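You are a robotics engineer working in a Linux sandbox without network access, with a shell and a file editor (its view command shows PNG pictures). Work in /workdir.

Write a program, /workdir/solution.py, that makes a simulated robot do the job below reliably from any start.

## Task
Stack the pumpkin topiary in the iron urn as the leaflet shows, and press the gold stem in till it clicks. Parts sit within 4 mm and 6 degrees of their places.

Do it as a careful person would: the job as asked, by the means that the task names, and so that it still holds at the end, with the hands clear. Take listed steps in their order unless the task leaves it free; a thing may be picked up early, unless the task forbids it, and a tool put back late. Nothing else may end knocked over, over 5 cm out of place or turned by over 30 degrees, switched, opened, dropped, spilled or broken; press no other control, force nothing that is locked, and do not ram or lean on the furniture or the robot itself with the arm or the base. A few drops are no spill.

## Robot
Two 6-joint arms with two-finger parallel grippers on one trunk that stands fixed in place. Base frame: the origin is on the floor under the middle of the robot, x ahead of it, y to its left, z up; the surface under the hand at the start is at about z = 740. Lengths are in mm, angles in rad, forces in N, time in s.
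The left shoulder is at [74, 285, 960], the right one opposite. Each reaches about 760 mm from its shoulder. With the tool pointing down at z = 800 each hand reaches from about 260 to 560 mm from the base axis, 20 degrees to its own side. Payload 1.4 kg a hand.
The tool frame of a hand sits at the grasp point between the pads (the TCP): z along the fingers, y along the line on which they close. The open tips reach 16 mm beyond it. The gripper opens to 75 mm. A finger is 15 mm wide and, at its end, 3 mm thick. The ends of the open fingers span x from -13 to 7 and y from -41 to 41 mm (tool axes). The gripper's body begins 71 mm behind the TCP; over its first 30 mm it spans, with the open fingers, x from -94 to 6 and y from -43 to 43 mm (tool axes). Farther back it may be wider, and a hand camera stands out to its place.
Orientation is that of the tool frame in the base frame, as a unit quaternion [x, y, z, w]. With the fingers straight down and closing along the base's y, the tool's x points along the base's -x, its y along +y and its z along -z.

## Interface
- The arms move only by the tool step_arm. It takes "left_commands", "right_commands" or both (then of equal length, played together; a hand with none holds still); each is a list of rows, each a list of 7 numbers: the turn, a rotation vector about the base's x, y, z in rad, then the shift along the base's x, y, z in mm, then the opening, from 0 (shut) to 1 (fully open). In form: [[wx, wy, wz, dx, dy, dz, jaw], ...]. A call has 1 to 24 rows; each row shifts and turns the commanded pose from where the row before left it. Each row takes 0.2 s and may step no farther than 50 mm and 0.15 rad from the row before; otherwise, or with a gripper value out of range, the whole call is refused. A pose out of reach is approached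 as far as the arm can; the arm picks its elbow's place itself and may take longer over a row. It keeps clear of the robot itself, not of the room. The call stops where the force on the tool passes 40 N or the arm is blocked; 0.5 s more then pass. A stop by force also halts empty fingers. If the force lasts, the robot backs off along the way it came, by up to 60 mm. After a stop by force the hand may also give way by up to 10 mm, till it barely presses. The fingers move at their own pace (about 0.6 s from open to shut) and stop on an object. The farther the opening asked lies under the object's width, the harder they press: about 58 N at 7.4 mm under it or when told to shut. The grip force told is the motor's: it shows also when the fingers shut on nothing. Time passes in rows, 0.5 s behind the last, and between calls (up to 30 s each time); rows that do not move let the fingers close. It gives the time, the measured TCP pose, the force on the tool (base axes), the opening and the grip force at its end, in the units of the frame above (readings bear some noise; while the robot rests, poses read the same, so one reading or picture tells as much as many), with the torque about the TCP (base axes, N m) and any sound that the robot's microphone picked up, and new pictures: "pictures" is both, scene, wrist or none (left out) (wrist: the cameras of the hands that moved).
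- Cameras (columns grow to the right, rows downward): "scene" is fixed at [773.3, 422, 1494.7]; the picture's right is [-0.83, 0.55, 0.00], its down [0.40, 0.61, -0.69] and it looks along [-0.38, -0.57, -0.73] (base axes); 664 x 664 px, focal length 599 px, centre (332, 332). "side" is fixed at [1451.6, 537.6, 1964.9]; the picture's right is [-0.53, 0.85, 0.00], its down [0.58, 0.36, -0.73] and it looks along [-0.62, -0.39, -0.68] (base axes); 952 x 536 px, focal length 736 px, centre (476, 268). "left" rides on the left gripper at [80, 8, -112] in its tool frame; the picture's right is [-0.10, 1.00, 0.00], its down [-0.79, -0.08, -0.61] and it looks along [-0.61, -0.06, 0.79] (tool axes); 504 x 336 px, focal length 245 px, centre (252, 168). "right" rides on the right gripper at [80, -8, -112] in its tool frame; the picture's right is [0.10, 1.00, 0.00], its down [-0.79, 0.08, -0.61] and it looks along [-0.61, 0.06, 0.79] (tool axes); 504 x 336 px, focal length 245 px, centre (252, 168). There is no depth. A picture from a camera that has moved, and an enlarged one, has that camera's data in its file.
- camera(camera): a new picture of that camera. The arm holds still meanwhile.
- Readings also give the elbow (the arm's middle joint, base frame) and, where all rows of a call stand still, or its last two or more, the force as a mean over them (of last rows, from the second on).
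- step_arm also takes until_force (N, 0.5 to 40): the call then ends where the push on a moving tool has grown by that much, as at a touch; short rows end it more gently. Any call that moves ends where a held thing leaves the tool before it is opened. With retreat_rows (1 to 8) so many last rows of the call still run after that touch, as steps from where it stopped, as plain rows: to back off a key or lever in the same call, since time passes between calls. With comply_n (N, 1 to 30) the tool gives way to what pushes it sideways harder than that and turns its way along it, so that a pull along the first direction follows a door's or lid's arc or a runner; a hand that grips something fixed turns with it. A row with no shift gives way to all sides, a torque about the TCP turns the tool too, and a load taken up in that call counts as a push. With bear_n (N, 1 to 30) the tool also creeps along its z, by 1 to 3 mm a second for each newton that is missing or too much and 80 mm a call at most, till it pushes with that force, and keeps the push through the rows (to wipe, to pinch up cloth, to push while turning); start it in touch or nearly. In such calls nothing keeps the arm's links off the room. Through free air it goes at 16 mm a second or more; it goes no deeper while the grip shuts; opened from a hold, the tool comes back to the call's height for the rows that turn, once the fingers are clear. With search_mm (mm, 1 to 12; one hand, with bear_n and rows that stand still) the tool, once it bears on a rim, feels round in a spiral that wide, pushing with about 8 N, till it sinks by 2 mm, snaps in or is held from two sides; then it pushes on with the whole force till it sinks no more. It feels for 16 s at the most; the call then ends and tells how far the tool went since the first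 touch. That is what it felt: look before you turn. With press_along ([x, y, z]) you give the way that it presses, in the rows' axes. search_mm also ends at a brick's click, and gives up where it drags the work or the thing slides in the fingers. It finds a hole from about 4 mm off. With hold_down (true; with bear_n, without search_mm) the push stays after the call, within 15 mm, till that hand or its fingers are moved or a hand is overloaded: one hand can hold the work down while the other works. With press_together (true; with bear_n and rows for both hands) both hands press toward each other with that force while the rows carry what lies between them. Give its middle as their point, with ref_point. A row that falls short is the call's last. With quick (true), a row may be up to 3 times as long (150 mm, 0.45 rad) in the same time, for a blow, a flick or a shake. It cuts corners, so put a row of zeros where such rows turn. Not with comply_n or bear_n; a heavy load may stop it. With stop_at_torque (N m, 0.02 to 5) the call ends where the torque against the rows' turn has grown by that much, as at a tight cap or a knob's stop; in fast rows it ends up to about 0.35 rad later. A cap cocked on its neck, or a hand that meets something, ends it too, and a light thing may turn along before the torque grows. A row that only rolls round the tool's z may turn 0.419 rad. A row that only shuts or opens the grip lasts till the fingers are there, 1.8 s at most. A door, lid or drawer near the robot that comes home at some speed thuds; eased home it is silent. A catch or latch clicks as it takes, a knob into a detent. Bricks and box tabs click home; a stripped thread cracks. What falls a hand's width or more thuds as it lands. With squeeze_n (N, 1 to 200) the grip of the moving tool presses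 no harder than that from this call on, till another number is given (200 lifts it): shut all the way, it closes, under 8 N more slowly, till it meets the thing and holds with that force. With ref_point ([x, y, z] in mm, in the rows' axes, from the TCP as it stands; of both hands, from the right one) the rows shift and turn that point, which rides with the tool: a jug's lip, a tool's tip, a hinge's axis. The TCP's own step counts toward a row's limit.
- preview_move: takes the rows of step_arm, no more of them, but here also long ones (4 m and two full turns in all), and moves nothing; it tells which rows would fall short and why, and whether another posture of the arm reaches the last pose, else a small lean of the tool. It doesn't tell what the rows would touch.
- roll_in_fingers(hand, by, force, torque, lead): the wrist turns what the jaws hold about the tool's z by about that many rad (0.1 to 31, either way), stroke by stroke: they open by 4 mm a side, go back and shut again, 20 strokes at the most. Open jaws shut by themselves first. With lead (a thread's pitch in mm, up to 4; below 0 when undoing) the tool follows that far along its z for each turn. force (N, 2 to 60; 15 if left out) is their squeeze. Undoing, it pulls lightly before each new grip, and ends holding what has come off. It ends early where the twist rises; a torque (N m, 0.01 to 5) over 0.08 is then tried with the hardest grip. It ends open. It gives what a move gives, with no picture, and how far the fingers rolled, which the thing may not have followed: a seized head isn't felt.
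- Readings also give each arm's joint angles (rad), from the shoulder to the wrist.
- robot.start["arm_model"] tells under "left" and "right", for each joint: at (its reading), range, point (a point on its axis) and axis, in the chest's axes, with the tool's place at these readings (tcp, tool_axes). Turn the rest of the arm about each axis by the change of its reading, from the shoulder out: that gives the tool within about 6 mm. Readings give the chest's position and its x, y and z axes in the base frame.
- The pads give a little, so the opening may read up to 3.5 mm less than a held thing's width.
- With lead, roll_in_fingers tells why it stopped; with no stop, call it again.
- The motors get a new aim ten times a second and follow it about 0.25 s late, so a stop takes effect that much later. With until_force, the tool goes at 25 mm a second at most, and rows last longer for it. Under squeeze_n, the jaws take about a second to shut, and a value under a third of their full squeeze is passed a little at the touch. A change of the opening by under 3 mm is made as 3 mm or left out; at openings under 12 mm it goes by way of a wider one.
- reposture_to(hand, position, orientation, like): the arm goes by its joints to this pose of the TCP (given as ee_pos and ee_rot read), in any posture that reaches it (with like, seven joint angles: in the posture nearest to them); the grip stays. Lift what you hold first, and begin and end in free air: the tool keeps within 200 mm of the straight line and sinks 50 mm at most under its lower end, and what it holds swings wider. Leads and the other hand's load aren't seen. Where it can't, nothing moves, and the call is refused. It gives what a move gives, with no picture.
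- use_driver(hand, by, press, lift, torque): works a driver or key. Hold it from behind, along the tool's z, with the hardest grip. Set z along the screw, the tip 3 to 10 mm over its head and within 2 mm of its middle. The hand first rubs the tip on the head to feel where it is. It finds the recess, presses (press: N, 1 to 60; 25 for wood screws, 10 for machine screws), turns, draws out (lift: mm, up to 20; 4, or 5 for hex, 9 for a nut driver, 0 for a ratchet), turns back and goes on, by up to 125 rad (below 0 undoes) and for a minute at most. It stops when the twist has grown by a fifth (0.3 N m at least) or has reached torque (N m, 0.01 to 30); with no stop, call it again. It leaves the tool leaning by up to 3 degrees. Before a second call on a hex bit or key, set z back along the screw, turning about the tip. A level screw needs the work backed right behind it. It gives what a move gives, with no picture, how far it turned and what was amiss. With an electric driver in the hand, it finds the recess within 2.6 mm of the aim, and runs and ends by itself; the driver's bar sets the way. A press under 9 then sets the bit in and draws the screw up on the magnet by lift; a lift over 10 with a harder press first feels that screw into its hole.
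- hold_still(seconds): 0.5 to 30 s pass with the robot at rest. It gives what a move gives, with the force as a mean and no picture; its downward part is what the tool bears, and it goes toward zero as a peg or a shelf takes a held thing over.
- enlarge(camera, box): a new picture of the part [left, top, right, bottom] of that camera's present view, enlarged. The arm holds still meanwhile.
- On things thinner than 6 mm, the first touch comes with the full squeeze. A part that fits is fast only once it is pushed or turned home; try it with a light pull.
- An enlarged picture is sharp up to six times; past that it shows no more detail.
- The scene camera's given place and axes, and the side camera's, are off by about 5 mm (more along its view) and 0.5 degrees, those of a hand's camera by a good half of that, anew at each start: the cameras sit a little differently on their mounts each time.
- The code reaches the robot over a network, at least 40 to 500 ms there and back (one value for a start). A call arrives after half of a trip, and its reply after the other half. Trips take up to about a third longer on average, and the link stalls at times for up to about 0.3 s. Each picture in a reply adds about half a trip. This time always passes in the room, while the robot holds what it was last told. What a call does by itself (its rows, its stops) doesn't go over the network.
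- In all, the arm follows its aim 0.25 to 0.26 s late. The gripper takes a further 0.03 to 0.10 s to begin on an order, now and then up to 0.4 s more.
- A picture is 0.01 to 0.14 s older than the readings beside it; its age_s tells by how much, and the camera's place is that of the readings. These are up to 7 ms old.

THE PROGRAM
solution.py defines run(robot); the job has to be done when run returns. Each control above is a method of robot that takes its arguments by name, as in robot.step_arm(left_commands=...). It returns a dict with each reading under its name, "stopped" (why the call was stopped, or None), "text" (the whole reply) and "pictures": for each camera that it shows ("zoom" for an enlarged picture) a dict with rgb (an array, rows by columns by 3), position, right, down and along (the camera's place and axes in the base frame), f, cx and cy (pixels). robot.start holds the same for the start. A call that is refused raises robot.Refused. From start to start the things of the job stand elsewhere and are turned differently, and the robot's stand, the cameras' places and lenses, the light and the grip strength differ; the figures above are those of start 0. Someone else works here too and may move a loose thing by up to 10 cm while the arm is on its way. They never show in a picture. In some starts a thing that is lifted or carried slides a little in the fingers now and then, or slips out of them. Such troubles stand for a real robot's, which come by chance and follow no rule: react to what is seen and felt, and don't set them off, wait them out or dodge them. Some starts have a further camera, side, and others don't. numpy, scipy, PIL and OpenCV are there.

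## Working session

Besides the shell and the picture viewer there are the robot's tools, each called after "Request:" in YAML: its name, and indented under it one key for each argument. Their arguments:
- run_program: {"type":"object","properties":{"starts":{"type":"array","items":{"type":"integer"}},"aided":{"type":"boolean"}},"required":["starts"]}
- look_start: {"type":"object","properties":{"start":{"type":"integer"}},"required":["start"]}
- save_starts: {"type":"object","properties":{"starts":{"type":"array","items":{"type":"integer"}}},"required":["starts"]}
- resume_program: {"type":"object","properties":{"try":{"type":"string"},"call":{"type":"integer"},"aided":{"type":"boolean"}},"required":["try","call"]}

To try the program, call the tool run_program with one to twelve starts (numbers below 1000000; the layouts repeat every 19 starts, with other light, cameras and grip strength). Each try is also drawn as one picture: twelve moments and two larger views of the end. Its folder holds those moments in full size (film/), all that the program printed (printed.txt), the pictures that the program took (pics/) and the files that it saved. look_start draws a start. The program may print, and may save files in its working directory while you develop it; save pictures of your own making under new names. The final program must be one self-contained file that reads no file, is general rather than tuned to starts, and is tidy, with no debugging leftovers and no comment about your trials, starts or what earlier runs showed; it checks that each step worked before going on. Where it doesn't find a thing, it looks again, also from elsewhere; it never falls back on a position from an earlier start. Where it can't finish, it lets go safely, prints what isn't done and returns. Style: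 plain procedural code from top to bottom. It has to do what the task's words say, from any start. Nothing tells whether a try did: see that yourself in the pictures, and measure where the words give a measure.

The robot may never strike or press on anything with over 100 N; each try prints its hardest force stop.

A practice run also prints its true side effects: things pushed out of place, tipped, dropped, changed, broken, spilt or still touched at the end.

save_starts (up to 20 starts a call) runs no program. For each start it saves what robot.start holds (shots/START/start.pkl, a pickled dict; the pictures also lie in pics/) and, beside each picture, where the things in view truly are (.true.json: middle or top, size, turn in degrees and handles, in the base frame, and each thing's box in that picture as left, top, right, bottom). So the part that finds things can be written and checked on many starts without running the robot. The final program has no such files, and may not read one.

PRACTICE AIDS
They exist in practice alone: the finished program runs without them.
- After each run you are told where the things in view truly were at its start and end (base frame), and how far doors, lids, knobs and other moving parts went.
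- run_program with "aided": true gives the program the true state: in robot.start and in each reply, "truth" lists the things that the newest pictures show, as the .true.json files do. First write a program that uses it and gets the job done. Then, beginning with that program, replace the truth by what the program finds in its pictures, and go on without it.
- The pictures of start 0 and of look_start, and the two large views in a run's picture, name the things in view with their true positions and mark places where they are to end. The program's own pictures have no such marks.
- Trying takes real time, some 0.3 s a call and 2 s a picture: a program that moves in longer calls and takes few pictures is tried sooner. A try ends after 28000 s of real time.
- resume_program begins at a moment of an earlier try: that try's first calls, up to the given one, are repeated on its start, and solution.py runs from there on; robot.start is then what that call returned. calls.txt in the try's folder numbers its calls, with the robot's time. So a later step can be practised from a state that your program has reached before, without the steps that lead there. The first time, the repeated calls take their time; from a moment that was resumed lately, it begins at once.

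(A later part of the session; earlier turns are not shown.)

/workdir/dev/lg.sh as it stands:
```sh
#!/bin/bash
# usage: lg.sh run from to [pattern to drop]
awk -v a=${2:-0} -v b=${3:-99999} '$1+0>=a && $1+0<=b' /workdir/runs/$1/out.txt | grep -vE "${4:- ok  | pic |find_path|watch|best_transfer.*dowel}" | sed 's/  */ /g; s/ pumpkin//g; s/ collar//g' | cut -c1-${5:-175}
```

Request:
run_program:
  starts: [202,203,204,205,206,207,208,212,213,215,223,224]

```text
start 202: the program ran to its end; ended at 638 s after 526 calls; force stops 0; side effects: none; picture: runs/035_start202/film.png
truly, at the start (base frame, mm): iron topiary urn middle [515.0, 83.0, 789.0], turned 95.0 degrees; dowel middle [246.0, -60.0, 769.0], turned -61.0 degrees; red leaf collar middle [264.0, 197.0, 747.0], turned 30.0 degrees; large orange stacking pumpkin middle [403.0, -160.0, 766.0], turned -123.0 degrees; dowel middle [272.0, -108.0, 769.0], turned -61.0 degrees; yellow leaf collar middle [472.0, 449.0, 747.0], turned 113.0 degrees; medium white stacking pumpkin middle [389.0, 88.0, 763.0], turned 76.0 degrees; dowel middle [299.0, -156.0, 769.0], turned -61.0 degrees; brown leaf collar middle [419.0, 275.0, 747.0], turned 36.0 degrees; small green stacking pumpkin middle [286.0, 68.0, 760.0], turned -116.0 degrees; gold stem middle [388.0, -2.0, 748.0], turned -89.0 degrees; dowel holder middle [272.0, -108.0, 751.0], turned -61.0 degrees; stem rest middle [360.0, -280.0, 748.0], turned -90.0 degrees
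truly, at the end (base frame, mm): iron topiary urn middle [515.0, 83.0, 789.0], turned 95.0 degrees; dowel middle [515.0, 84.0, 969.0], turned -29.0 degrees; red leaf collar middle [515.0, 83.0, 845.0], turned 35.0 degrees; large orange stacking pumpkin middle [516.0, 84.0, 878.0], turned -121.0 degrees; dowel middle [515.0, 83.0, 844.0], turned -43.0 degrees; yellow leaf collar middle [515.0, 84.0, 911.0], turned 95.0 degrees; medium white stacking pumpkin middle [515.0, 84.0, 941.0], turned 70.0 degrees; dowel middle [515.0, 84.0, 909.0], turned -51.0 degrees; brown leaf collar middle [515.0, 84.0, 971.0], turned 35.0 degrees; small green stacking pumpkin middle [515.0, 83.0, 998.0], turned -86.0 degrees; gold stem middle [515.0, 85.0, 1031.0], turned 108.0 degrees; stem rest middle [360.0, -280.0, 748.0], turned -90.0 degrees; dowel holder middle [271.0, -105.0, 751.0], turned -61.0 degrees; topiary leaflet middle [698.0, -24.0, 873.0], turned -90.0 degrees
The topiary is stacked and the stem has clicked in.

start 203: the program ran to its end; ended at 701 s after 520 calls; force stops 0; side effects: none; picture: runs/035_start203/film.png
truly, at the start (base frame, mm): iron topiary urn middle [464.0, 65.0, 789.0], turned 163.0 degrees; dowel middle [329.0, -58.0, 769.0], turned -108.0 degrees; red leaf collar middle [334.0, 564.0, 747.0], turned 169.0 degrees; large orange stacking pumpkin middle [543.0, -121.0, 766.0], turned -105.0 degrees; dowel middle [313.0, -110.0, 769.0], turned -108.0 degrees; yellow leaf collar middle [584.0, 567.0, 747.0], turned 153.0 degrees; medium white stacking pumpkin middle [288.0, 208.0, 763.0], turned -127.0 degrees; dowel middle [296.0, -163.0, 769.0], turned -108.0 degrees; brown leaf collar middle [478.0, 227.0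, 747.0], turned -104.0 degrees; small green stacking pumpkin middle [501.0, 357.0, 760.0], turned 15.0 degrees; gold stem middle [367.0, 103.0, 748.0], turned 159.0 degrees; stem rest middle [410.0, -180.0, 748.0], turned -90.0 degrees; dowel holder middle [313.0, -110.0, 751.0], turned -108.0 degrees
truly, at the end (base frame, mm): iron topiary urn middle [464.0, 65.0, 789.0], turned 163.0 degrees; dowel middle [466.0, 65.0, 969.0], turned -103.0 degrees; red leaf collar middle [465.0, 66.0, 845.0], turned 133.0 degrees; large orange stacking pumpkin middle [465.0, 66.0, 878.0], turned -105.0 degrees; dowel middle [465.0, 65.0, 844.0], turned -105.0 degrees; yellow leaf collar middle [465.0, 65.0, 911.0], turned 132.0 degrees; medium white stacking pumpkin middle [466.0, 65.0, 941.0], turned -110.0 degrees; dowel middle [466.0, 65.0, 910.0], turned -105.0 degrees; brown leaf collar middle [466.0, 65.0, 971.0], turned -109.0 degrees; small green stacking pumpkin middle [466.0, 66.0, 998.0], turned -30.0 degrees; gold stem middle [466.0, 68.0, 1031.0], turned 76.0 degrees; dowel holder middle [310.0, -109.0, 751.0], turned -107.0 degrees; stem rest middle [410.0, -180.0, 748.0], turned -90.0 degrees
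The topiary is stacked and the stem has clicked in.

start 204: the program ran to its end; ended at 735 s after 571 calls; force stops 0; side effects: none; picture: runs/035_start204/film.png
truly, at the start (base frame, mm): iron topiary urn middle [407.0, 23.0, 789.0], turned -61.0 degrees; dowel middle [448.0, -154.0, 769.0], turned -41.0 degrees; red leaf collar middle [318.0, 142.0, 747.0], turned -41.0 degrees; large orange stacking pumpkin middle [744.0, -62.0, 766.0], turned -69.0 degrees; dowel middle [489.0, -190.0, 769.0], turned -41.0 degrees; yellow leaf collar middle [212.0, 410.0, 747.0], turned 151.0 degrees; medium white stacking pumpkin middle [585.0, -106.0, 763.0], turned 174.0 degrees; dowel middle [531.0, -226.0, 769.0], turned -41.0 degrees; brown leaf collar middle [418.0, 294.0, 747.0], turned 93.0 degrees; small green stacking pumpkin middle [524.0, 101.0, 760.0], turned -19.0 degrees; gold stem middle [637.0, -17.0, 748.0], turned 145.0 degrees; dowel holder middle [489.0, -190.0, 751.0], turned -41.0 degrees
truly, at the end (base frame, mm): iron topiary urn middle [407.0, 23.0, 789.0], turned -61.0 degrees; dowel middle [406.0, 24.0, 969.0], turned -41.0 degrees; red leaf collar middle [407.0, 23.0, 845.0], turned -61.0 degrees; large orange stacking pumpkin middle [405.0, 24.0, 878.0], turned -56.0 degrees; dowel middle [406.0, 23.0, 844.0], turned -42.0 degrees; yellow leaf collar middle [405.0, 24.0, 911.0], turned -120.0 degrees; medium white stacking pumpkin middle [406.0, 24.0, 941.0], turned -167.0 degrees; dowel middle [406.0, 23.0, 910.0], turned -44.0 degrees; brown leaf collar middle [406.0, 24.0, 971.0], turned 59.0 degrees; small green stacking pumpkin middle [407.0, 23.0, 998.0], turned -26.0 degrees; gold stem middle [406.0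, 25.0, 1031.0], turned 122.0 degrees; dowel holder middle [487.0, -191.0, 751.0], turned -40.0 degrees
The topiary is stacked and the stem has clicked in.

start 205: the program ran to its end; ended at 914 s after 639 calls; force stops 0; side effects: none; picture: runs/035_start205/film.png
truly, at the start (base frame, mm): iron topiary urn middle [640.0, 107.0, 789.0], turned -144.0 degrees; dowel middle [364.0, -89.0, 769.0], turned -88.0 degrees; red leaf collar middle [390.0, 216.0, 747.0], turned -98.0 degrees; large orange stacking pumpkin middle [647.0, -180.0, 766.0], turned -111.0 degrees; dowel middle [365.0, -144.0, 769.0], turned -88.0 degrees; yellow leaf collar middle [561.0, 442.0, 747.0], turned 71.0 degrees; medium white stacking pumpkin middle [390.0, 9.0, 763.0], turned 130.0 degrees; dowel middle [367.0, -199.0, 769.0], turned -88.0 degrees; brown leaf collar middle [621.0, 290.0, 747.0], turned 8.0 degrees; small green stacking pumpkin middle [507.0, 181.0, 760.0], turned 93.0 degrees; gold stem middle [515.0, 16.0, 748.0], turned -167.0 degrees; dowel holder middle [365.0, -144.0, 751.0], turned -88.0 degrees; stem rest middle [510.0, -230.0, 748.0], turned -90.0 degrees
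truly, at the end (base frame, mm): iron topiary urn middle [640.0, 107.0, 789.0], turned -144.0 degrees; dowel middle [638.0, 109.0, 969.0], turned -67.0 degrees; red leaf collar middle [639.0, 108.0, 845.0], turned -113.0 degrees; large orange stacking pumpkin middle [639.0, 108.0, 878.0], turned -49.0 degrees; dowel middle [639.0, 107.0, 844.0], turned -62.0 degrees; yellow leaf collar middle [639.0, 108.0, 911.0], turned 6.0 degrees; medium white stacking pumpkin middle [639.0, 109.0, 941.0], turned 149.0 degrees; dowel middle [639.0, 109.0, 910.0], turned -54.0 degrees; brown leaf collar middle [638.0, 109.0, 971.0], turned 7.0 degrees; small green stacking pumpkin middle [637.0, 108.0, 998.0], turned 84.0 degrees; gold stem middle [636.0, 110.0, 1031.0], turned 136.0 degrees; dowel holder middle [365.0, -140.0, 751.0], turned -88.0 degrees; stem rest middle [510.0, -230.0, 748.0], turned -90.0 degrees; topiary leaflet middle [847.0, 102.0, 873.0], turned -89.0 degrees
The topiary is stacked and the stem has clicked in.

start 206: the program ran to its end; ended at 634 s after 528 calls; force stops 0; side effects: none; picture: runs/035_start206/film.png
truly, at the start (base frame, mm): iron topiary urn middle [481.0, -14.0, 789.0], turned 121.0 degrees; dowel middle [417.0, -135.0, 769.0], turned -103.0 degrees; red leaf collar middle [428.0, 314.0, 747.0], turned -103.0 degrees; large orange stacking pumpkin middle [672.0, -109.0, 766.0], turned -97.0 degrees; dowel middle [404.0, -189.0, 769.0], turned -103.0 degrees; yellow leaf collar middle [660.0, 364.0, 747.0], turned -157.0 degrees; medium white stacking pumpkin middle [455.0, 119.0, 763.0], turned 169.0 degrees; dowel middle [392.0, -243.0, 769.0], turned -103.0 degrees; brown leaf collar middle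 [649.0, 149.0, 747.0], turned -29.0 degrees; small green stacking pumpkin middle [647.0, 40.0, 760.0], turned 24.0 degrees; gold stem middle [464.0, -361.0, 748.0], turned 90.0 degrees; dowel holder middle [404.0, -189.0, 751.0], turned -103.0 degrees; stem rest middle [510.0, -280.0, 748.0], turned -90.0 degrees
truly, at the end (base frame, mm): iron topiary urn middle [481.0, -14.0, 789.0], turned 121.0 degrees; dowel middle [481.0, -12.0, 969.0], turned -89.0 degrees; red leaf collar middle [481.0, -14.0, 845.0], turned -119.0 degrees; large orange stacking pumpkin middle [480.0, -13.0, 878.0], turned -92.0 degrees; dowel middle [480.0, -14.0, 844.0], turned -98.0 degrees; yellow leaf collar middle [480.0, -13.0, 911.0], turned -177.0 degrees; medium white stacking pumpkin middle [481.0, -12.0, 941.0], turned 126.0 degrees; dowel middle [480.0, -13.0, 910.0], turned -100.0 degrees; brown leaf collar middle [481.0, -12.0, 971.0], turned -58.0 degrees; small green stacking pumpkin middle [482.0, -11.0, 998.0], turned 13.0 degrees; gold stem middle [481.0, -10.0, 1031.0], turned 146.0 degrees; dowel holder middle [402.0, -189.0, 751.0], turned -102.0 degrees; stem rest middle [510.0, -280.0, 748.0], turned -90.0 degrees
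The topiary is stacked and the stem has clicked in.

start 207: the program ran to its end; ended at 687 s after 516 calls; force stops 0; side effects: none; picture: runs/035_start207/film.png
truly, at the start (base frame, mm): iron topiary urn middle [559.0, 27.0, 789.0], turned -79.0 degrees; dowel middle [309.0, -138.0, 769.0], turned -106.0 degrees; red leaf collar middle [483.0, 265.0, 747.0], turned -103.0 degrees; large orange stacking pumpkin middle [483.0, -193.0, 766.0], turned -98.0 degrees; dowel middle [295.0, -191.0, 769.0], turned -106.0 degrees; yellow leaf collar middle [561.0, 481.0, 747.0], turned 176.0 degrees; medium white stacking pumpkin middle [274.0, -9.0, 763.0], turned -167.0 degrees; dowel middle [280.0, -244.0, 769.0], turned -106.0 degrees; brown leaf collar middle [341.0, 100.0, 747.0], turned -167.0 degrees; small green stacking pumpkin middle [422.0, -24.0, 760.0], turned -176.0 degrees; gold stem middle [443.0, 63.0, 748.0], turned -7.0 degrees; dowel holder middle [295.0, -191.0, 751.0], turned -106.0 degrees; stem rest middle [410.0, -280.0, 748.0], turned -90.0 degrees
truly, at the end (base frame, mm): iron topiary urn middle [559.0, 27.0, 789.0], turned -79.0 degrees; dowel middle [559.0, 28.0, 969.0], turned -79.0 degrees; red leaf collar middle [559.0, 28.0, 845.0], turned -140.0 degrees; large orange stacking pumpkin middle [559.0, 28.0, 878.0], turned -76.0 degrees; dowel middle [559.0, 27.0, 844.0], turned -85.0 degrees; yellow leaf collar middle [559.0, 29.0, 911.0], turned 101.0 degrees; medium white stacking pumpkin middle [559.0, 28.0, 941.0], turned -116.0 degrees; dowel middle [559.0, 28.0, 909.0], turned -67.0 degrees; brown leaf collar middle [559.0, 28.0, 971.0], turned -139.0 degrees; small green stacking pumpkin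 middle [559.0, 28.0, 998.0], turned -148.0 degrees; gold stem middle [558.0, 30.0, 1031.0], turned 111.0 degrees; stem rest middle [410.0, -280.0, 748.0], turned -90.0 degrees; dowel holder middle [292.0, -191.0, 751.0], turned -107.0 degrees; topiary leaflet middle [777.0, 78.0, 873.0], turned -90.0 degrees
The topiary is stacked and the stem has clicked in.

start 208: the program ran to its end; ended at 740 s after 526 calls; force stops 0; side effects: none; picture: runs/035_start208/film.png
truly, at the start (base frame, mm): iron topiary urn middle [483.0, 184.0, 789.0], turned -82.0 degrees; dowel middle [322.0, 6.0, 769.0], turned -92.0 degrees; red leaf collar middle [421.0, 424.0, 747.0], turned 29.0 degrees; large orange stacking pumpkin middle [547.0, -159.0, 766.0], turned -88.0 degrees; dowel middle [320.0, -49.0, 769.0], turned -92.0 degrees; yellow leaf collar middle [622.0, 548.0, 747.0], turned 57.0 degrees; medium white stacking pumpkin middle [634.0, -149.0, 763.0], turned 100.0 degrees; dowel middle [318.0, -104.0, 769.0], turned -92.0 degrees; brown leaf collar middle [628.0, 152.0, 747.0], turned 144.0 degrees; small green stacking pumpkin middle [571.0, -8.0, 760.0], turned -99.0 degrees; gold stem middle [397.0, 189.0, 748.0], turned 158.0 degrees; dowel holder middle [320.0, -49.0, 751.0], turned -92.0 degrees; stem rest middle [460.0, -180.0, 748.0], turned -90.0 degrees
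truly, at the end (base frame, mm): iron topiary urn middle [483.0, 184.0, 789.0], turned -82.0 degrees; dowel middle [484.0, 184.0, 969.0], turned -72.0 degrees; red leaf collar middle [484.0, 183.0, 845.0], turned 39.0 degrees; large orange stacking pumpkin middle [483.0, 184.0, 878.0], turned -79.0 degrees; dowel middle [484.0, 184.0, 844.0], turned -91.0 degrees; yellow leaf collar middle [484.0, 184.0, 911.0], turned 38.0 degrees; medium white stacking pumpkin middle [484.0, 183.0, 941.0], turned 136.0 degrees; brown leaf collar middle [483.0, 184.0, 971.0], turned 158.0 degrees; small green stacking pumpkin middle [484.0, 185.0, 998.0], turned -106.0 degrees; gold stem middle [484.0, 187.0, 1031.0], turned 104.0 degrees; dowel holder middle [318.0, -49.0, 751.0], turned -93.0 degrees; stem rest middle [460.0, -180.0, 748.0], turned -90.0 degrees
The topiary is stacked and the stem has clicked in.

start 212: the program ran to its end; ended at 650 s after 553 calls; force stops 0; side effects: none; picture: runs/035_start212/film.png
truly, at the start (base frame, mm): iron topiary urn middle [632.0, 3.0, 789.0], turned -2.0 degrees; dowel middle [394.0, -146.0, 769.0], turned -90.0 degrees; red leaf collar middle [453.0, 37.0, 747.0], turned -3.0 degrees; large orange stacking pumpkin middle [497.0, -224.0, 766.0], turned -82.0 degrees; dowel middle [394.0, -201.0, 769.0], turned -90.0 degrees; yellow leaf collar middle [580.0, 405.0, 747.0], turned 34.0 degrees; medium white stacking pumpkin middle [448.0, -67.0, 763.0], turned -167.0 degrees; dowel middle [394.0, -256.0, 769.0], turned -90.0 degrees; brown leaf collar middle [541.0, 243.0, 747.0], turned 15.0 degrees; small green stacking pumpkin middle [530.0, -93.0, 760.0], turned -4.0 degrees; gold stem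 middle [609.0, -240.0, 748.0], turned 162.0 degrees; dowel holder middle [394.0, -201.0, 751.0], turned -90.0 degrees; stem rest middle [510.0, -330.0, 748.0], turned -90.0 degrees
truly, at the end (base frame, mm): iron topiary urn middle [632.0, 3.0, 789.0], turned -2.0 degrees; dowel middle [631.0, 4.0, 969.0], turned -57.0 degrees; red leaf collar middle [633.0, 3.0, 845.0], turned -3.0 degrees; large orange stacking pumpkin middle [632.0, 2.0, 878.0], turned -73.0 degrees; dowel middle [632.0, 3.0, 844.0], turned -81.0 degrees; yellow leaf collar middle [632.0, 3.0, 911.0], turned -2.0 degrees; medium white stacking pumpkin middle [631.0, 4.0, 941.0], turned -146.0 degrees; dowel middle [632.0, 3.0, 910.0], turned -63.0 degrees; brown leaf collar middle [631.0, 4.0, 971.0], turned -2.0 degrees; small green stacking pumpkin middle [630.0, 3.0, 998.0], turned -2.0 degrees; gold stem middle [628.0, 3.0, 1031.0], turned -180.0 degrees; dowel holder middle [391.0, -201.0, 751.0], turned -91.0 degrees; stem rest middle [510.0, -330.0, 748.0], turned -90.0 degrees; topiary leaflet middle [829.0, 16.0, 873.0], turned -88.0 degrees
The topiary is stacked and the stem has clicked in.

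start 213: the program ran to its end; ended at 687 s after 547 calls; force stops 0; side effects: none; picture: runs/035_start213/film.png
truly, at the start (base frame, mm): iron topiary urn middle [317.0, 115.0, 789.0], turned 155.0 degrees; dowel middle [333.0, -25.0, 769.0], turned -81.0 degrees; red leaf collar middle [354.0, 313.0, 747.0], turned 44.0 degrees; large orange stacking pumpkin middle [482.0, -148.0, 766.0], turned -75.0 degrees; dowel middle [342.0, -80.0, 769.0], turned -81.0 degrees; yellow leaf collar middle [538.0, 411.0, 747.0], turned -66.0 degrees; medium white stacking pumpkin middle [549.0, 104.0, 763.0], turned -57.0 degrees; dowel middle [350.0, -134.0, 769.0], turned -81.0 degrees; brown leaf collar middle [532.0, 256.0, 747.0], turned -49.0 degrees; small green stacking pumpkin middle [287.0, -214.0, 760.0], turned 114.0 degrees; gold stem middle [609.0, -50.0, 748.0], turned 20.0 degrees; dowel holder middle [342.0, -80.0, 751.0], turned -81.0 degrees; stem rest middle [410.0, -230.0, 748.0], turned -90.0 degrees
truly, at the end (base frame, mm): iron topiary urn middle [317.0, 115.0, 789.0], turned 155.0 degrees; dowel middle [317.0, 114.0, 969.0], turned -75.0 degrees; red leaf collar middle [317.0, 115.0, 845.0], turned 6.0 degrees; large orange stacking pumpkin middle [317.0, 115.0, 878.0], turned -78.0 degrees; dowel middle [317.0, 115.0, 843.0], turned -81.0 degrees; yellow leaf collar middle [317.0, 115.0, 911.0], turned -114.0 degrees; medium white stacking pumpkin middle [316.0, 114.0, 941.0], turned -80.0 degrees; dowel middle [317.0, 114.0, 910.0], turned -70.0 degrees; brown leaf collar middle [317.0, 114.0, 971.0], turned -54.0 degrees; small green stacking pumpkin middle [318.0, 115.0, 998.0], turned 139.0 degrees; gold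 stem middle [318.0, 117.0, 1031.0], turned 92.0 degrees
The topiary is stacked and the stem has clicked in.

start 215: the program ran to its end; ended at 705 s after 590 calls; force stops 0; side effects: none; picture: runs/035_start215/film.png
truly, at the start (base frame, mm): iron topiary urn middle [437.0, 42.0, 789.0], turned 82.0 degrees; dowel middle [350.0, -82.0, 769.0], turned -88.0 degrees; red leaf collar middle [324.0, 215.0, 747.0], turned -118.0 degrees; large orange stacking pumpkin middle [537.0, -166.0, 766.0], turned -73.0 degrees; dowel middle [351.0, -137.0, 769.0], turned -88.0 degrees; yellow leaf collar middle [417.0, 473.0, 747.0], turned -19.0 degrees; medium white stacking pumpkin middle [321.0, -275.0, 763.0], turned 113.0 degrees; dowel middle [353.0, -192.0, 769.0], turned -88.0 degrees; brown leaf collar middle [481.0, 275.0, 747.0], turned -177.0 degrees; small green stacking pumpkin middle [438.0, -124.0, 760.0], turned -33.0 degrees; gold stem middle [612.0, -70.0, 748.0], turned 33.0 degrees; dowel holder middle [351.0, -137.0, 751.0], turned -88.0 degrees; stem rest middle [410.0, -280.0, 748.0], turned -90.0 degrees
truly, at the end (base frame, mm): iron topiary urn middle [437.0, 42.0, 789.0], turned 82.0 degrees; dowel middle [437.0, 43.0, 969.0], turned -71.0 degrees; red leaf collar middle [437.0, 42.0, 845.0], turned -99.0 degrees; large orange stacking pumpkin middle [437.0, 42.0, 878.0], turned -57.0 degrees; dowel middle [437.0, 42.0, 844.0], turned -85.0 degrees; yellow leaf collar middle [438.0, 43.0, 911.0], turned -38.0 degrees; medium white stacking pumpkin middle [438.0, 43.0, 941.0], turned -170.0 degrees; dowel middle [438.0, 42.0, 910.0], turned -71.0 degrees; brown leaf collar middle [438.0, 43.0, 971.0],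 turned 142.0 degrees; small green stacking pumpkin middle [437.0, 44.0, 998.0], turned -25.0 degrees; gold stem middle [437.0, 46.0, 1031.0], turned 87.0 degrees; dowel holder middle [350.0, -137.0, 751.0], turned -88.0 degrees; stem rest middle [410.0, -280.0, 748.0], turned -90.0 degrees
The topiary is stacked and the stem has clicked in.

start 223: the program ran to its end; ended at 689 s after 534 calls; force stops 0; side effects: none; picture: runs/035_start223/film.png
truly, at the start (base frame, mm): iron topiary urn middle [407.0, 23.0, 789.0], turned -61.0 degrees; dowel middle [448.0, -154.0, 769.0], turned -41.0 degrees; red leaf collar middle [318.0, 142.0, 747.0], turned -41.0 degrees; large orange stacking pumpkin middle [744.0, -62.0, 766.0], turned -69.0 degrees; dowel middle [489.0, -190.0, 769.0], turned -41.0 degrees; yellow leaf collar middle [212.0, 410.0, 747.0], turned 151.0 degrees; medium white stacking pumpkin middle [585.0, -106.0, 763.0], turned 174.0 degrees; dowel middle [531.0, -226.0, 769.0], turned -41.0 degrees; brown leaf collar middle [418.0, 294.0, 747.0], turned 93.0 degrees; small green stacking pumpkin middle [524.0, 101.0, 760.0], turned -19.0 degrees; gold stem middle [637.0, -17.0, 748.0], turned 145.0 degrees; dowel holder middle [489.0, -190.0, 751.0], turned -41.0 degrees
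truly, at the end (base frame, mm): iron topiary urn middle [407.0, 23.0, 789.0], turned -61.0 degrees; dowel middle [406.0, 24.0, 969.0], turned -39.0 degrees; red leaf collar middle [407.0, 23.0, 845.0], turned -60.0 degrees; large orange stacking pumpkin middle [407.0, 23.0, 878.0], turned -57.0 degrees; dowel middle [407.0, 23.0, 844.0], turned -43.0 degrees; yellow leaf collar middle [406.0, 22.0, 911.0], turned -120.0 degrees; medium white stacking pumpkin middle [407.0, 23.0, 941.0], turned -170.0 degrees; dowel middle [407.0, 23.0, 909.0], turned -44.0 degrees; brown leaf collar middle [407.0, 23.0, 971.0], turned 59.0 degrees; small green stacking pumpkin middle [405.0, 24.0, 998.0], turned -25.0 degrees; gold stem middle [404.0, 25.0, 1031.0], turned 139.0 degrees; dowel holder middle [487.0, -191.0, 751.0], turned -40.0 degrees
The topiary is stacked and the stem has clicked in.

start 224: the program ran to its end; ended at 764 s after 588 calls; force stops 0; side effects: none; picture: runs/035_start224/film.png
truly, at the start (base frame, mm): iron topiary urn middle [640.0, 107.0, 789.0], turned -144.0 degrees; dowel middle [364.0, -89.0, 769.0], turned -88.0 degrees; red leaf collar middle [390.0, 216.0, 747.0], turned -98.0 degrees; large orange stacking pumpkin middle [647.0, -180.0, 766.0], turned -111.0 degrees; dowel middle [365.0, -144.0, 769.0], turned -88.0 degrees; yellow leaf collar middle [561.0, 442.0, 747.0], turned 71.0 degrees; medium white stacking pumpkin middle [390.0, 8.0, 763.0], turned 130.0 degrees; dowel middle [367.0, -199.0, 769.0], turned -88.0 degrees; brown leaf collar middle [621.0, 290.0, 747.0], turned 8.0 degrees; small green stacking pumpkin middle [507.0, 181.0, 760.0], turned 93.0 degrees; gold stem middle [515.0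, 16.0, 748.0], turned -167.0 degrees; dowel holder middle [365.0, -144.0, 751.0], turned -88.0 degrees; stem rest middle [510.0, -230.0, 748.0], turned -90.0 degrees
truly, at the end (base frame, mm): iron topiary urn middle [640.0, 107.0, 789.0], turned -144.0 degrees; dowel middle [638.0, 107.0, 969.0], turned -72.0 degrees; red leaf collar middle [640.0, 107.0, 845.0], turned -111.0 degrees; large orange stacking pumpkin middle [639.0, 107.0, 878.0], turned -86.0 degrees; dowel middle [639.0, 107.0, 844.0], turned -77.0 degrees; yellow leaf collar middle [639.0, 107.0, 911.0], turned 68.0 degrees; medium white stacking pumpkin middle [638.0, 107.0, 941.0], turned 161.0 degrees; dowel middle [639.0, 107.0, 910.0], turned -53.0 degrees; brown leaf collar middle [639.0, 108.0, 971.0], turned 8.0 degrees; small green stacking pumpkin middle [639.0, 108.0, 998.0], turned 77.0 degrees; gold stem middle [636.0, 108.0, 1031.0], turned 176.0 degrees; dowel holder middle [363.0, -141.0, 751.0], turned -89.0 degrees; stem rest middle [510.0, -230.0, 748.0], turned -90.0 degrees; topiary leaflet middle [847.0, 101.0, 873.0], turned -89.0 degrees
The topiary is stacked and the stem has clicked in.
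```

```bash
cd /workdir; python dev/sum.py 035 600; for s in 205 206; do echo == $s; grep -E "misfit|centre|<.*insert|press" runs/035_start$s/out.txt | sed 's/  */ /g; s/ pumpkin//g; s/ collar//g' | grep -E "misfit|centre_top|< press" | cut -c1-130; done
```

```text
start202 |mid |red |ora |sec |yel |whi |thi |bro |gre |gol pick!549
start203 |mid |red |ora |sec |yel |whi |thi |bro |gre |gol misfit0.69@698 misfit0.73@698
start204 |mid |red |ora <topped in row 6 (right hand): the held thing left@165> lost@167 pick!167 put_aside@167 lost@169 find_again@177 |sec |yel |whi |thi |bro |gre |gol lay_down@621 misfit0.68@733 misfit0.78@733 misfit0.74@733
start205 |mid again@123 again@150 |red |ora |sec |yel |whi |thi |bro |gre |gol lay_down@790 misfit0.66@911 misfit0.67@911 misfit0.76@911 misfit0.87@911 misfit0.93@911
start206 |mid |red |ora |sec |yel |whi |thi |bro |gre |gol misfit1.09@611 <reach@616> misfit1.02@617 <reach@620> <reach@624> misfit0.72@632 misfit0.70@632
start207 |mid |red |ora |sec |yel |whi |thi |bro |gre |gol
start208 |mid |red |ora |sec |yel |whi |thi |bro |gre |gol
start212 |mid |red |ora |sec |yel |whi |thi |bro |gre |gol
start213 |mid |red |ora |sec |yel |whi find_again@337 pick!337 |thi |bro |gre |gol lay_down@591 misfit0.79@672
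start215 |mid |red |ora |sec |yel |whi <topped in row 6 (right hand): the held thing left@331> lost@333 pick!333 put_aside@333 lost@335 find_again@339 |thi |bro |gre |gol pick!569 lay_down@600 misfit0.67@704
start223 |mid |red |ora |sec |yel |whi |thi |bro |gre |gol lay_down@568 misfit0.71@687 misfit0.75@687
start224 |mid |red again@182 |ora |sec |yel find_again@358 pick!358 |whi |thi |bro |gre |gol misfit0.75@762 misfit0.80@762
== 205
 171.0 - misfit middle dowel 79.50 = 0.17 P[ 0.2 0.2 78.9]/0/2 
 252.9 - misfit red 98 = 0.36 P[ 1.1 0.8 97.5]/0/-119 
 328.1 - misfit orange 112 = 0.26 P[ -0.1 0.8 111.3]/0/-70 
 407.8 - misfit second dowel 145.50 = 0.26 P[ 1. 0.2 145.6]/0/1 
 475.3 - misfit yellow 164 = 0.23 P[ 0.7 0.4 163.5]/0/179 
 552.3 - misfit white 178 = 0.35 P[ 1.3 0.1 177.4]/2/-78 
 620.9 - misfit third dowel 205.50 = 0.57 P[ 2.3 0.1 205.5]/1/-25 
 698.2 - misfit brown 224 = 0.46 P[ 1.6 -0.5 223.2]/0/-120 
 767.7 - misfit green 238 = 0.43 P[ 1.6 -0.2 237.6]/1/-114 
 891.0 < press = None off [-0.8 0.4 0.5 0.3 -0. -0.1] 
 891.0 > centre_top right P[ 636.6 103. 1018.1]/0/127
 891.0 - misfit gold stem 278 = 0.53 P[ 2.1 0.5 278. ]/1/1 
 894.5 - misfit gold stem 278 = 0.34 P[ 1. 0.8 277.8]/1/1 
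 901.0 < centre_top = None 
 911.6 - misfit red 98 = 0.37 P[ 1.1 0.7 97.4]/0/-119 
 911.6 - misfit orange 112 = 0.41 P[ 0.8 1.3 111.4]/0/-67 
 911.6 - misfit yellow 164 = 0.66 P[ 2. 0.5 162.4]/0/180 
 911.6 - misfit white 178 = 0.67 P[ 2.5 0.6 177.1]/0/-87 
 911.6 - misfit brown 224 = 0.76 P[ 2.7 1. 222.9]/0/-120 
 911.6 - misfit green 238 = 0.87 P[ 2.7 2.1 237.1]/1/-114 
 911.6 - misfit gold stem 278 = 0.93 P[ 2.6 2.6 277.3]/1/1 
== 206
 89.1 - misfit middle dowel 79.50 = 0.17 P[ 0.2 0.4 79. ]/0/-41 
 146.4 - misfit red 98 = 0.35 P[-0.8 1.1 97.7]/0/-120 
 203.1 - misfit orange 112 = 0.27 P[ 0.5 0.7 111.4]/0/-108 
 253.3 - misfit second dowel 145.50 = 0.23 P[ 0.2 0.9 145.2]/0/-40 
 315.6 - misfit yellow 164 = 0.51 P[ -0.5 2. 163.7]/0/-119 
 376.5 - misfit white 178 = 0.26 P[ 0.7 0.4 177.4]/0/-141 
 423.3 - misfit third dowel 205.50 = 0.26 P[ 0.7 0.8 205.4]/0/-39 
 490.2 - misfit brown 224 = 0.19 P[ 0.4 -0.2 223.4]/0/-120 
 549.1 - misfit green 238 = 0.33 P[ 0.9 -0.4 237.1]/0/-108 
 611.5 < press = None off [ 0.8 2.9 0.8 -0.8 -0.3 1.1] 
 611.5 > centre_top right P[ 481.2 -6.4 1018.3]/3/121
 611.5 - misfit gold stem 278 = 1.09 P[ 1.7 -2.1 277.7]/7/6 
 617.3 - misfit gold stem 278 = 1.02 P[ 1.6 -3.7 277.2]/5/7 
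 620.8 < centre_top = None 
 632.5 - misfit red 98 = 0.24 P[-0.1 0.7 97.4]/0/-120 
 632.5 - misfit orange 112 = 0.21 P[ 0.7 -0.4 111.7]/0/-105 
 632.5 - misfit yellow 164 = 0.37 P[ 1.2 0.6 163.4]/0/-118 
 632.5 - misfit white 178 = 0.44 P[ 1.6 0.2 177.4]/1/-140 
 632.5 - misfit brown 224 = 0.54 P[ 1.6 -1. 222.9]/0/-118 
 632.5 - misfit green 238 = 0.72 P[ 1.7 -2.2 237.3]/1/-108 
 632.5 - misfit gold stem 278 = 0.70 P[ 1.5 -1.3 276. ]/1/18 
```

```bash
cd /workdir && dev/lg.sh 035_start206 549 633 " ok  | pic |find_path|watch|NO |misfit" 190 | head -60
```

```text
 549.1 - travel left [-0.2 -0.87 2.67 0.01 -0.58 -0.5 ] = True tcp [ 320.4 176.8 1037.2] F [0.9, -0.2, -0.4] open 65.2 
 549.1 < add_part = True [2.7s]
 549.1 > add_part gold stem 278
 549.1 - best_transfer gold stem (arr(2, 4, 4), [0. 0.]) 10.90 = (1.70, right, P[ 7.9 10.8 14.6]/80/-126, None) 
 549.1 > pick right gold stem P[ 7.9 10.8 14.6]/80/-126
 550.7 - set_jaw right 25.00 = None tcp [ 330.3 -190.4 1045.4] F [0.9, 0.0, 1.0] open 24.8 
 555.9 - travel right [-0.12 1.04 1.02 1.24 0.03 0.33] = True tcp [ 469. -355.2 800.3] F [-0.9, 0.9, 0.2] open 24.8 
 555.9 - reach right P[ 469.8 -357.5 798.4]/174/-168 4 = True miss [-0.1 -2.7 -1.8 -1.6 0.6 -0.9] 
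 558.4 - reach right P[ 469.8 -357.5 778.4]/174/-168 2 = True miss [-0.3 0.4 1.8 -0.1 -0. -0.1] 
 560.8 - reach right P[ 469.8 -357.3 758.4]/174/-168 = True miss [0.3 0. 0.8 0.4 0. 0.2] 
 562.4 - set_jaw right 0 = None tcp [ 469.1 -357.7 757.3] F [-0.3, -0.7, 0.4] open 10.2 
 566.3 - reach right P[ 469.1 -357.7 797.3]/173/-169 3 = True miss [-0.2 0.3 -1.1 -0.1 -0.3 0. ] 
 566.3 < pick = True 
 566.3 > insert right gold stem 278
 566.3 > line_up right gold stem 278
 575.6 - travel right [ 0.87 0.4 2.06 -1.12 -0.93 0.23] = True tcp [ 471.1 -5.4 1065.7] F [-0.2, 0.2, -0.2] open 10.2 
 576.6 - reach right P[ 469.4 -5.6 1057.4]/80/-4 2 = True miss [-0.3 1.3 2. 0.5 -0.2 0.2] 
 576.6 - cross_check right gold stem green = gols:2 grep:2 
 579.8 - reach right P[ 469.5 -4.3 1057. ]/75/-28 2 = True miss [ 0.3 -1.6 0.4 -0. -0.2 -0.3] 
 579.8 - cross_check right gold stem green = gols:2 grep:2 
 583.0 - reach right P[ 470.5 -3.4 1057.7]/78/-40 2 = True miss [-0.6 -0.7 2.1 0.1 -0.3 0. ] 
 583.0 - cross_check right gold stem green = gols:2 grep:2 
 585.8 - reach right P[ 470.8 -2.6 1048.7]/78/-44 1 = True miss [-0.1 0.4 -0.8 -0.1 -0.1 0. ] 
 585.8 - cross_check right gold stem green = broc:1 grep:2 gols:2 
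 585.8 < line_up = P[ 481.2 -6.4 1018.3]/3/121 [2.5s]
 590.9 - reach right P[ 470.9 -2.3 1047.3]/78/-46 0.60 = True miss [-0.2 -0.6 0.5 -0.2 0.1 0.2] 
 590.9 > lower right gold stem P[ 481.2 -6.4 1018.3]/3/121 10.90
 591.9 step [-0.2 -0.6 -2. -0.2 0.1 0.2] F [1.3, 2.4, -1.5] off [ 0.7 -1.1 11.5 -0.2 -0.1 0. ]
 593.0 step [-0.7 1. -1.9 0.2 0. -0. ] F [0.4, -0.9, -0.1] off [-0.3 0.6 10.6 -0.3 0.1 0.2]
 594.0 step [ 0.3 -0.7 -1.9 0.3 -0.1 -0.3] F [0.9, 0.1, 0.6] off [-0.4 0.5 9.9 0.2 -0.2 0.1]
 595.0 step [ 0.4 -0.5 -2. -0.2 0.2 -0.1] F [-0.2, -1.1, -0.3] off [ 0.1 0.6 8.2 -0. -0.1 0. ]
 596.0 step [-0.1 -0.7 -2. 0.1 0.1 -0. ] F [1.7, 2.5, -0.7] off [-0.2 0.7 6.2 0.2 -0. 0.3]
 597.1 step [ 0.1 -0.3 -4.9 -0.1 -0. -0.2] F [-0.2, 0.7, 0.6] off [-0.2 0. 1.9 0.1 0.2 0. ]
 598.1 step [ 0.1 0. -1.6 -0.1 -0.1 -0. ] F [0.1, -0.2, 0.8] off [-0.3 0.2 1.7 0.4 -0.1 0.1]
 599.1 step [ 0.2 -0. -1.5 -0.3 0. -0. ] F [1.3, 0.9, 0.5] off [ 0.9 -0.5 1.7 -0.2 -0.1 0.2]
 600.1 step [-0.5 0.3 -1.4 0.1 0. -0.1] F [0.0, 0.0, 2.8] off [-0. 0.5 1.4 -0.3 -0.1 0.3]
 601.2 step [ 0. -0.3 -1.4 0.2 0. -0.2] F [0.5, -2.5, 3.5] off [ 0.3 1. 0.9 -0.3 -0.1 0.3]
 602.2 step [-0.2 -0.6 -1.4 0.2 0. -0.2] F [0.7, 0.1, 3.7] off [ 0.8 1.9 1.3 -0.4 -0.1 0.3]
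 603.4 step [-0.5 -1.2 -1.4 0.3 0.1 -0.2] F [1.0, -0.4, 2.1] off [ 1.2 2. 1.2 0. -0.3 0.4]
 604.5 step [-0.7 -1.2 -1.4 -0. 0.2 -0.2] F [1.4, 0.9, 4.2] off [ 1.3 2.1 1.1 -0.1 -0.3 0.4]
 605.5 step [-0.7 -1.2 -1.4 0. 0.1 -0.3] F [1.8, 0.0, 4.3] off [ 0.6 2. 0.7 -0.1 -0.1 0.3]
 606.5 step [ 2.1 5.9 10.4 -0.6 -0.7 1.8] F [0.8, 0.3, 0.4] off [ 0.2 3.5 1.7 -0.3 -0.3 0.6]
 606.5 < lower = None off [ 0.2 3.5 1.7 -0.3 -0.3 0.6] 
 606.5 > press right gold stem P[ 481.2 -6.4 1018.3]/3/121
 606.5 !! 506 None ['heard: snap']
 611.5 step [0. 0. 0. 0. 0. 0.] F [0.7, 0.5, 1.1] off [ 0.8 2.9 0.8 -0.8 -0.3 1.1]
 611.5 < press = None off [ 0.8 2.9 0.8 -0.8 -0.3 1.1] 
 611.5 > centre_top right P[ 481.2 -6.4 1018.3]/3/121
 611.5 - cross_check right gold stem green = broc:2 grep:3 gols:2 dowh:1 yelc:1 whip:1 
 611.5 > centre right gold stem P[ 482.2 -4.8 1018.3]/0/127
 616.5 !! 513 None ['right hand out of reach, approached as far as the arm can: row 1 (row 1: joint 4 at its end (1 is at the shoulder); short by 3.0 mm and 0.035 rad)']
 617.3 - reach right P[ 468.7 -3. 1033.7]/73/-26 0.60 = False miss [-6.2 -1.8 0.5 1.2 -4.7 -0.4] 
 617.3 < centre = None 
 617.3 - cross_check right gold stem green = broc:2 grep:3 whip:2 gols:2 dowh:1 yelc:1 
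 617.3 > centre right gold stem P[ 484. -3.9 1018.3]/0/128
 620.0 !! 518 None ['right hand out of reach, approached as far as the arm can: row 1 (row 1: joint 4 at its end (1 is at the shoulder); short by 3.0 mm and 0.035 rad)']
 620.8 - reach right P[ 470.4 -3.3 1033.9]/72/-31 0.60 = False miss [-5.5 -1.7 0.3 -0.8 -4.7 -0.4] 
 620.8 < centre = None 
 620.8 < centre_top = None 
 622.4 - set_jaw right 25.00 = None tcp [ 475.3 -1.7 1034.6] F [0.0, 0.4, 0.5] open 25.1 
```

```bash
cd /workdir && for r in 035_start203 035_start204 035_start205 035_start223 035_start224 034_start196 034_start197 034_start199; do echo == $r; sed -n '/< press/,$p' runs/$r/out.txt | grep -E "misfit (gold|green)|reach|< press|set_jaw|> centre " | sed 's/  */ /g; s/ pumpkin//g; s/ collar//g; s/gold stem/stem/' | cut -c1-125; done
```

```text
== 035_start203
 683.2 < press = None off [ 1.7 -1.2 -0.3 -0.4 -0.9 -0.1] 
 683.2 - misfit stem 278 = 0.41 P[ -0.3 -1.6 277.7]/2/1 
 683.2 > centre left stem P[ 469. 72.2 1018.4]/0/73
 688.5 - reach left P[ 463.5 83.2 1036.9]/99/176 0.60 = True miss [-0. -0.1 0.9 -0. -0.3 -0. ] 
 688.5 - misfit stem 278 = 0.19 P[ 0.6 -0.4 278. ]/0/0 
 691.3 - set_jaw left 25.00 = None tcp [ 464.5 83.1 1036. ] F [-0.3, 0.2, 0.4] open 25.2 
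 694.2 - reach left P[ 452.6 103.6 1063.7]/99/175 3 = True miss [-0. -0.1 -3.3 -0.1 0.1 0.1] 
 698.6 - misfit green 238 = 0.69 P[ 2.7 -0.5 237.9]/1/-103 
 698.6 - misfit stem 278 = 0.73 P[ 2.9 -0.2 278. ]/1/0 
== 035_start204
 724.7 < press = None off [ 0.9 -0.4 0.7 -0.3 -0.1 0.3] 
 724.7 - misfit stem 278 = 0.16 P[ 0.2 -0.3 277.6]/1/-3 
 727.1 - set_jaw left 25.00 = None tcp [ 390.7 30.2 1033. ] F [1.1, -0.5, 0.6] open 24.6 
 729.6 - reach left P[ 368.1 37.6 1060.1]/97/-144 3 = True miss [ 0.5 -0.1 0. 0. -0.1 -0.1] 
 733.7 - misfit green 238 = 0.41 P[ 1.5 -0.1 237.3]/0/-109 
 733.7 - misfit stem 278 = 0.40 P[ 1.5 -0.2 277.4]/0/2 
== 035_start205
 891.0 < press = None off [-0.8 0.4 0.5 0.3 -0. -0.1] 
 891.0 - misfit stem 278 = 0.53 P[ 2.1 0.5 278. ]/1/1 
 891.0 > centre right stem P[ 636.1 103.5 1018.1]/0/127
 894.5 - reach right P[ 623. 102. 1033.4]/93/-102 0.60 = True miss [ 0. -0.2 0.8 0.1 0.1 0. ] 
 894.5 - misfit stem 278 = 0.34 P[ 1. 0.8 277.8]/1/1 
 894.5 > centre right stem P[ 636.4 102.4 1018.1]/0/127
 901.0 - reach right P[ 623.1 102. 1033.5]/94/-103 0.60 = True miss [-0.6 0. 0.8 -0.1 0.1 -0.1] 
 902.9 - set_jaw right 25.00 = None tcp [ 623.6 101.9 1032.5] F [0.6, 0.8, -0.4] open 25.1 
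 904.7 - reach right P[ 599.7 100.5 1057.9]/93/-103 3 = True miss [-1.3 0.3 0.9 0.2 -0. -0.2] 
 911.6 - misfit green 238 = 0.87 P[ 2.7 2.1 237.1]/1/-114 
 911.6 - misfit stem 278 = 0.93 P[ 2.6 2.6 277.3]/1/1 
== 035_start223
 672.1 < press = None off [ 1. 0.1 -0.6 0. -0.2 0.2] 
 672.1 - misfit stem 278 = 0.41 P[ -0.4 -1.4 277.3]/0/1 
 672.1 > centre left stem P[ 406.6 18.5 1018.2]/0/120
 678.1 - reach left P[ 392.6 22.3 1030.5]/93/-145 0.60 = True miss [ 0.6 -0.4 0.3 -0.2 -0.2 0.1] 
 678.1 - misfit stem 278 = 0.23 P[ 0.7 0.6 278. ]/0/2 
 680.5 - set_jaw left 25.00 = None tcp [ 392.8 21.7 1033.7] F [1.1, -0.5, 0.0] open 25.2 
 682.1 - reach left P[ 369.9 29. 1058.7]/92/-136 3 = True miss [-0.3 0.3 2.2 -0.2 0. -0.3] 
 687.2 - misfit green 238 = 0.71 P[ 2.7 0.1 237.1]/1/-108 
 687.2 - misfit stem 278 = 0.75 P[ 2.9 0.5 277.3]/1/14 
== 035_start224
 747.4 < press = None off [ 0.5 -0.4 3.1 0. -0.4 -0.1] 
 747.4 - misfit stem 278 = 0.55 P[ 0.4 0.6 280.1]/1/55 
 747.4 > centre right stem P[ 630.2 114. 1018.1]/0/-178
 751.3 - reach right P[ 618.5 106.1 1030.1]/70/21 0.60 = True miss [-0.2 -0.3 0.5 0.2 0. -0.2] 
 751.3 - misfit stem 278 = 0.30 P[ 1.1 0. 278.5]/1/56 
 751.3 > centre right stem P[ 629.9 115. 1018.1]/0/-177
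 754.2 - reach right P[ 618.3 106. 1029.9]/70/21 0.60 = True miss [ 0.5 0.1 0. -0.1 -0. -0.1] 
 756.0 - set_jaw right 25.00 = None tcp [ 617.5 106.3 1029.8] F [0.3, 0.1, 0.4] open 25.2 
 757.7 - reach right P[ 598.8 93.7 1045.6]/70/22 3 = True miss [ 0.9 -0.1 1.1 0. -0. -0.1] 
 762.2 - misfit green 238 = 0.75 P[ 3. 0.3 237.9]/0/-120 
 762.2 - misfit stem 278 = 0.80 P[ 3.2 0.3 278.1]/0/55 
== 034_start196
 727.1 < press = None off [-0.2 1.2 -0.5 0. -0.2 -0.3] 
 727.1 - misfit stem 278 = 0.58 P[ 1.9 -1.3 277.4]/1/2 
 727.1 > centre left stem P[ 437.2 55.1 1018.4]/0/85
 732.9 - reach left P[ 428. 66.4 1032.1]/96/159 0.60 = True miss [ 0.9 -0.1 0.5 -0.4 -0.2 0. ] 
 732.9 - misfit stem 278 = 0.33 P[ 0.5 1.2 277.8]/0/4 
 732.9 > centre left stem P[ 434.6 54.1 1018.4]/0/86
 737.8 - reach left P[ 428. 66.1 1032.2]/96/158 0.60 = True miss [-0.1 0.1 1.2 -0.1 -0. -0.1] 
 739.3 - set_jaw left 25.00 = None tcp [ 428. 65.4 1032.3] F [0.9, 0.8, -0.8] open 25.2 
 742.0 - reach left P[ 416.2 86.1 1058.6]/96/157 3 = True miss [-0.4 1.2 0.1 -0.1 -0.3 0.1] 
 746.5 - misfit green 238 = 0.52 P[ 1.9 0.5 237.3]/0/-68 
 746.5 - misfit stem 278 = 0.55 P[ 2.1 0.3 277.4]/0/6 
== 034_start197
 820.6 < press = None off [ 0.1 -1.1 -0.8 0.4 -0.4 -0.2] 
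 820.6 - misfit stem 278 = 0.58 P[ -1. -0.1 277.8]/3/-0 
 820.6 > centre right stem P[ 470.5 89.4 1018.3]/0/150
 828.5 - reach right P[ 455.5 86.4 1032.3]/90/-69 0.60 = True miss [ 0.1 -0. 0.6 0.1 0. 0.1] 
 828.5 - misfit stem 278 = 0.34 P[ 1.3 -0.1 278. ]/0/-1 
 828.5 > centre right stem P[ 468.5 90.7 1018.3]/0/150
 836.0 - reach right P[ 455.7 86.6 1032.5]/90/-68 0.60 = True miss [-0.7 0.1 0.3 0.2 -0. -0. ] 
 838.0 - set_jaw right 25.00 = None tcp [ 456.7 86.4 1032.3] F [-0.7, -1.0, -0.9] open 24.4 
 841.1 - reach right P[ 434.2 77.9 1056.3]/90/-69 3 = True miss [ 0.4 -0.3 0.4 -0. 0. -0.1] 
 846.7 - misfit green 238 = 0.65 P[ 2.3 -0.8 237.1]/0/-142 
 846.7 - misfit stem 278 = 0.64 P[ 2.4 -0.9 277.5]/1/1 
== 034_start199
 765.5 < press = None off [ 1.7 -0.6 0.4 0.3 -0.4 -0.1] 
 765.5 - misfit stem 278 = 0.32 P[ -1.1 0.5 278.3]/2/3 
 765.5 > centre right stem P[ 377.8 8.8 1018.2]/0/171
 771.8 - reach right P[ 367.9 3.2 1029.2]/81/8 0.60 = True miss [ 0. -0.3 0.4 0. -0.1 -0.2] 
 771.8 - misfit stem 278 = 0.31 P[ 1. -0.7 278. ]/0/4 
 771.8 > centre right stem P[ 375.9 10.3 1018.2]/0/172
 776.1 - reach right P[ 368.1 3.8 1029.4]/82/7 0.60 = True miss [-0.2 0.1 0.9 0.1 -0.1 -0. ] 
 777.9 - set_jaw right 25.00 = None tcp [ 368.3 4.2 1030.3] F [-0.4, 0.7, -1.0] open 25.4 
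 780.8 - reach right P[ 350.7 -11.8 1050.8]/82/7 3 = True miss [-0.1 1.2 0.1 -0.1 -0.3 0.5] 
 784.9 - misfit green 238 = 0.65 P[ 0.8 -2.4 237.3]/1/-142 
 784.9 - misfit stem 278 = 0.65 P[ 0.9 -2.4 277.7]/0/5 
```

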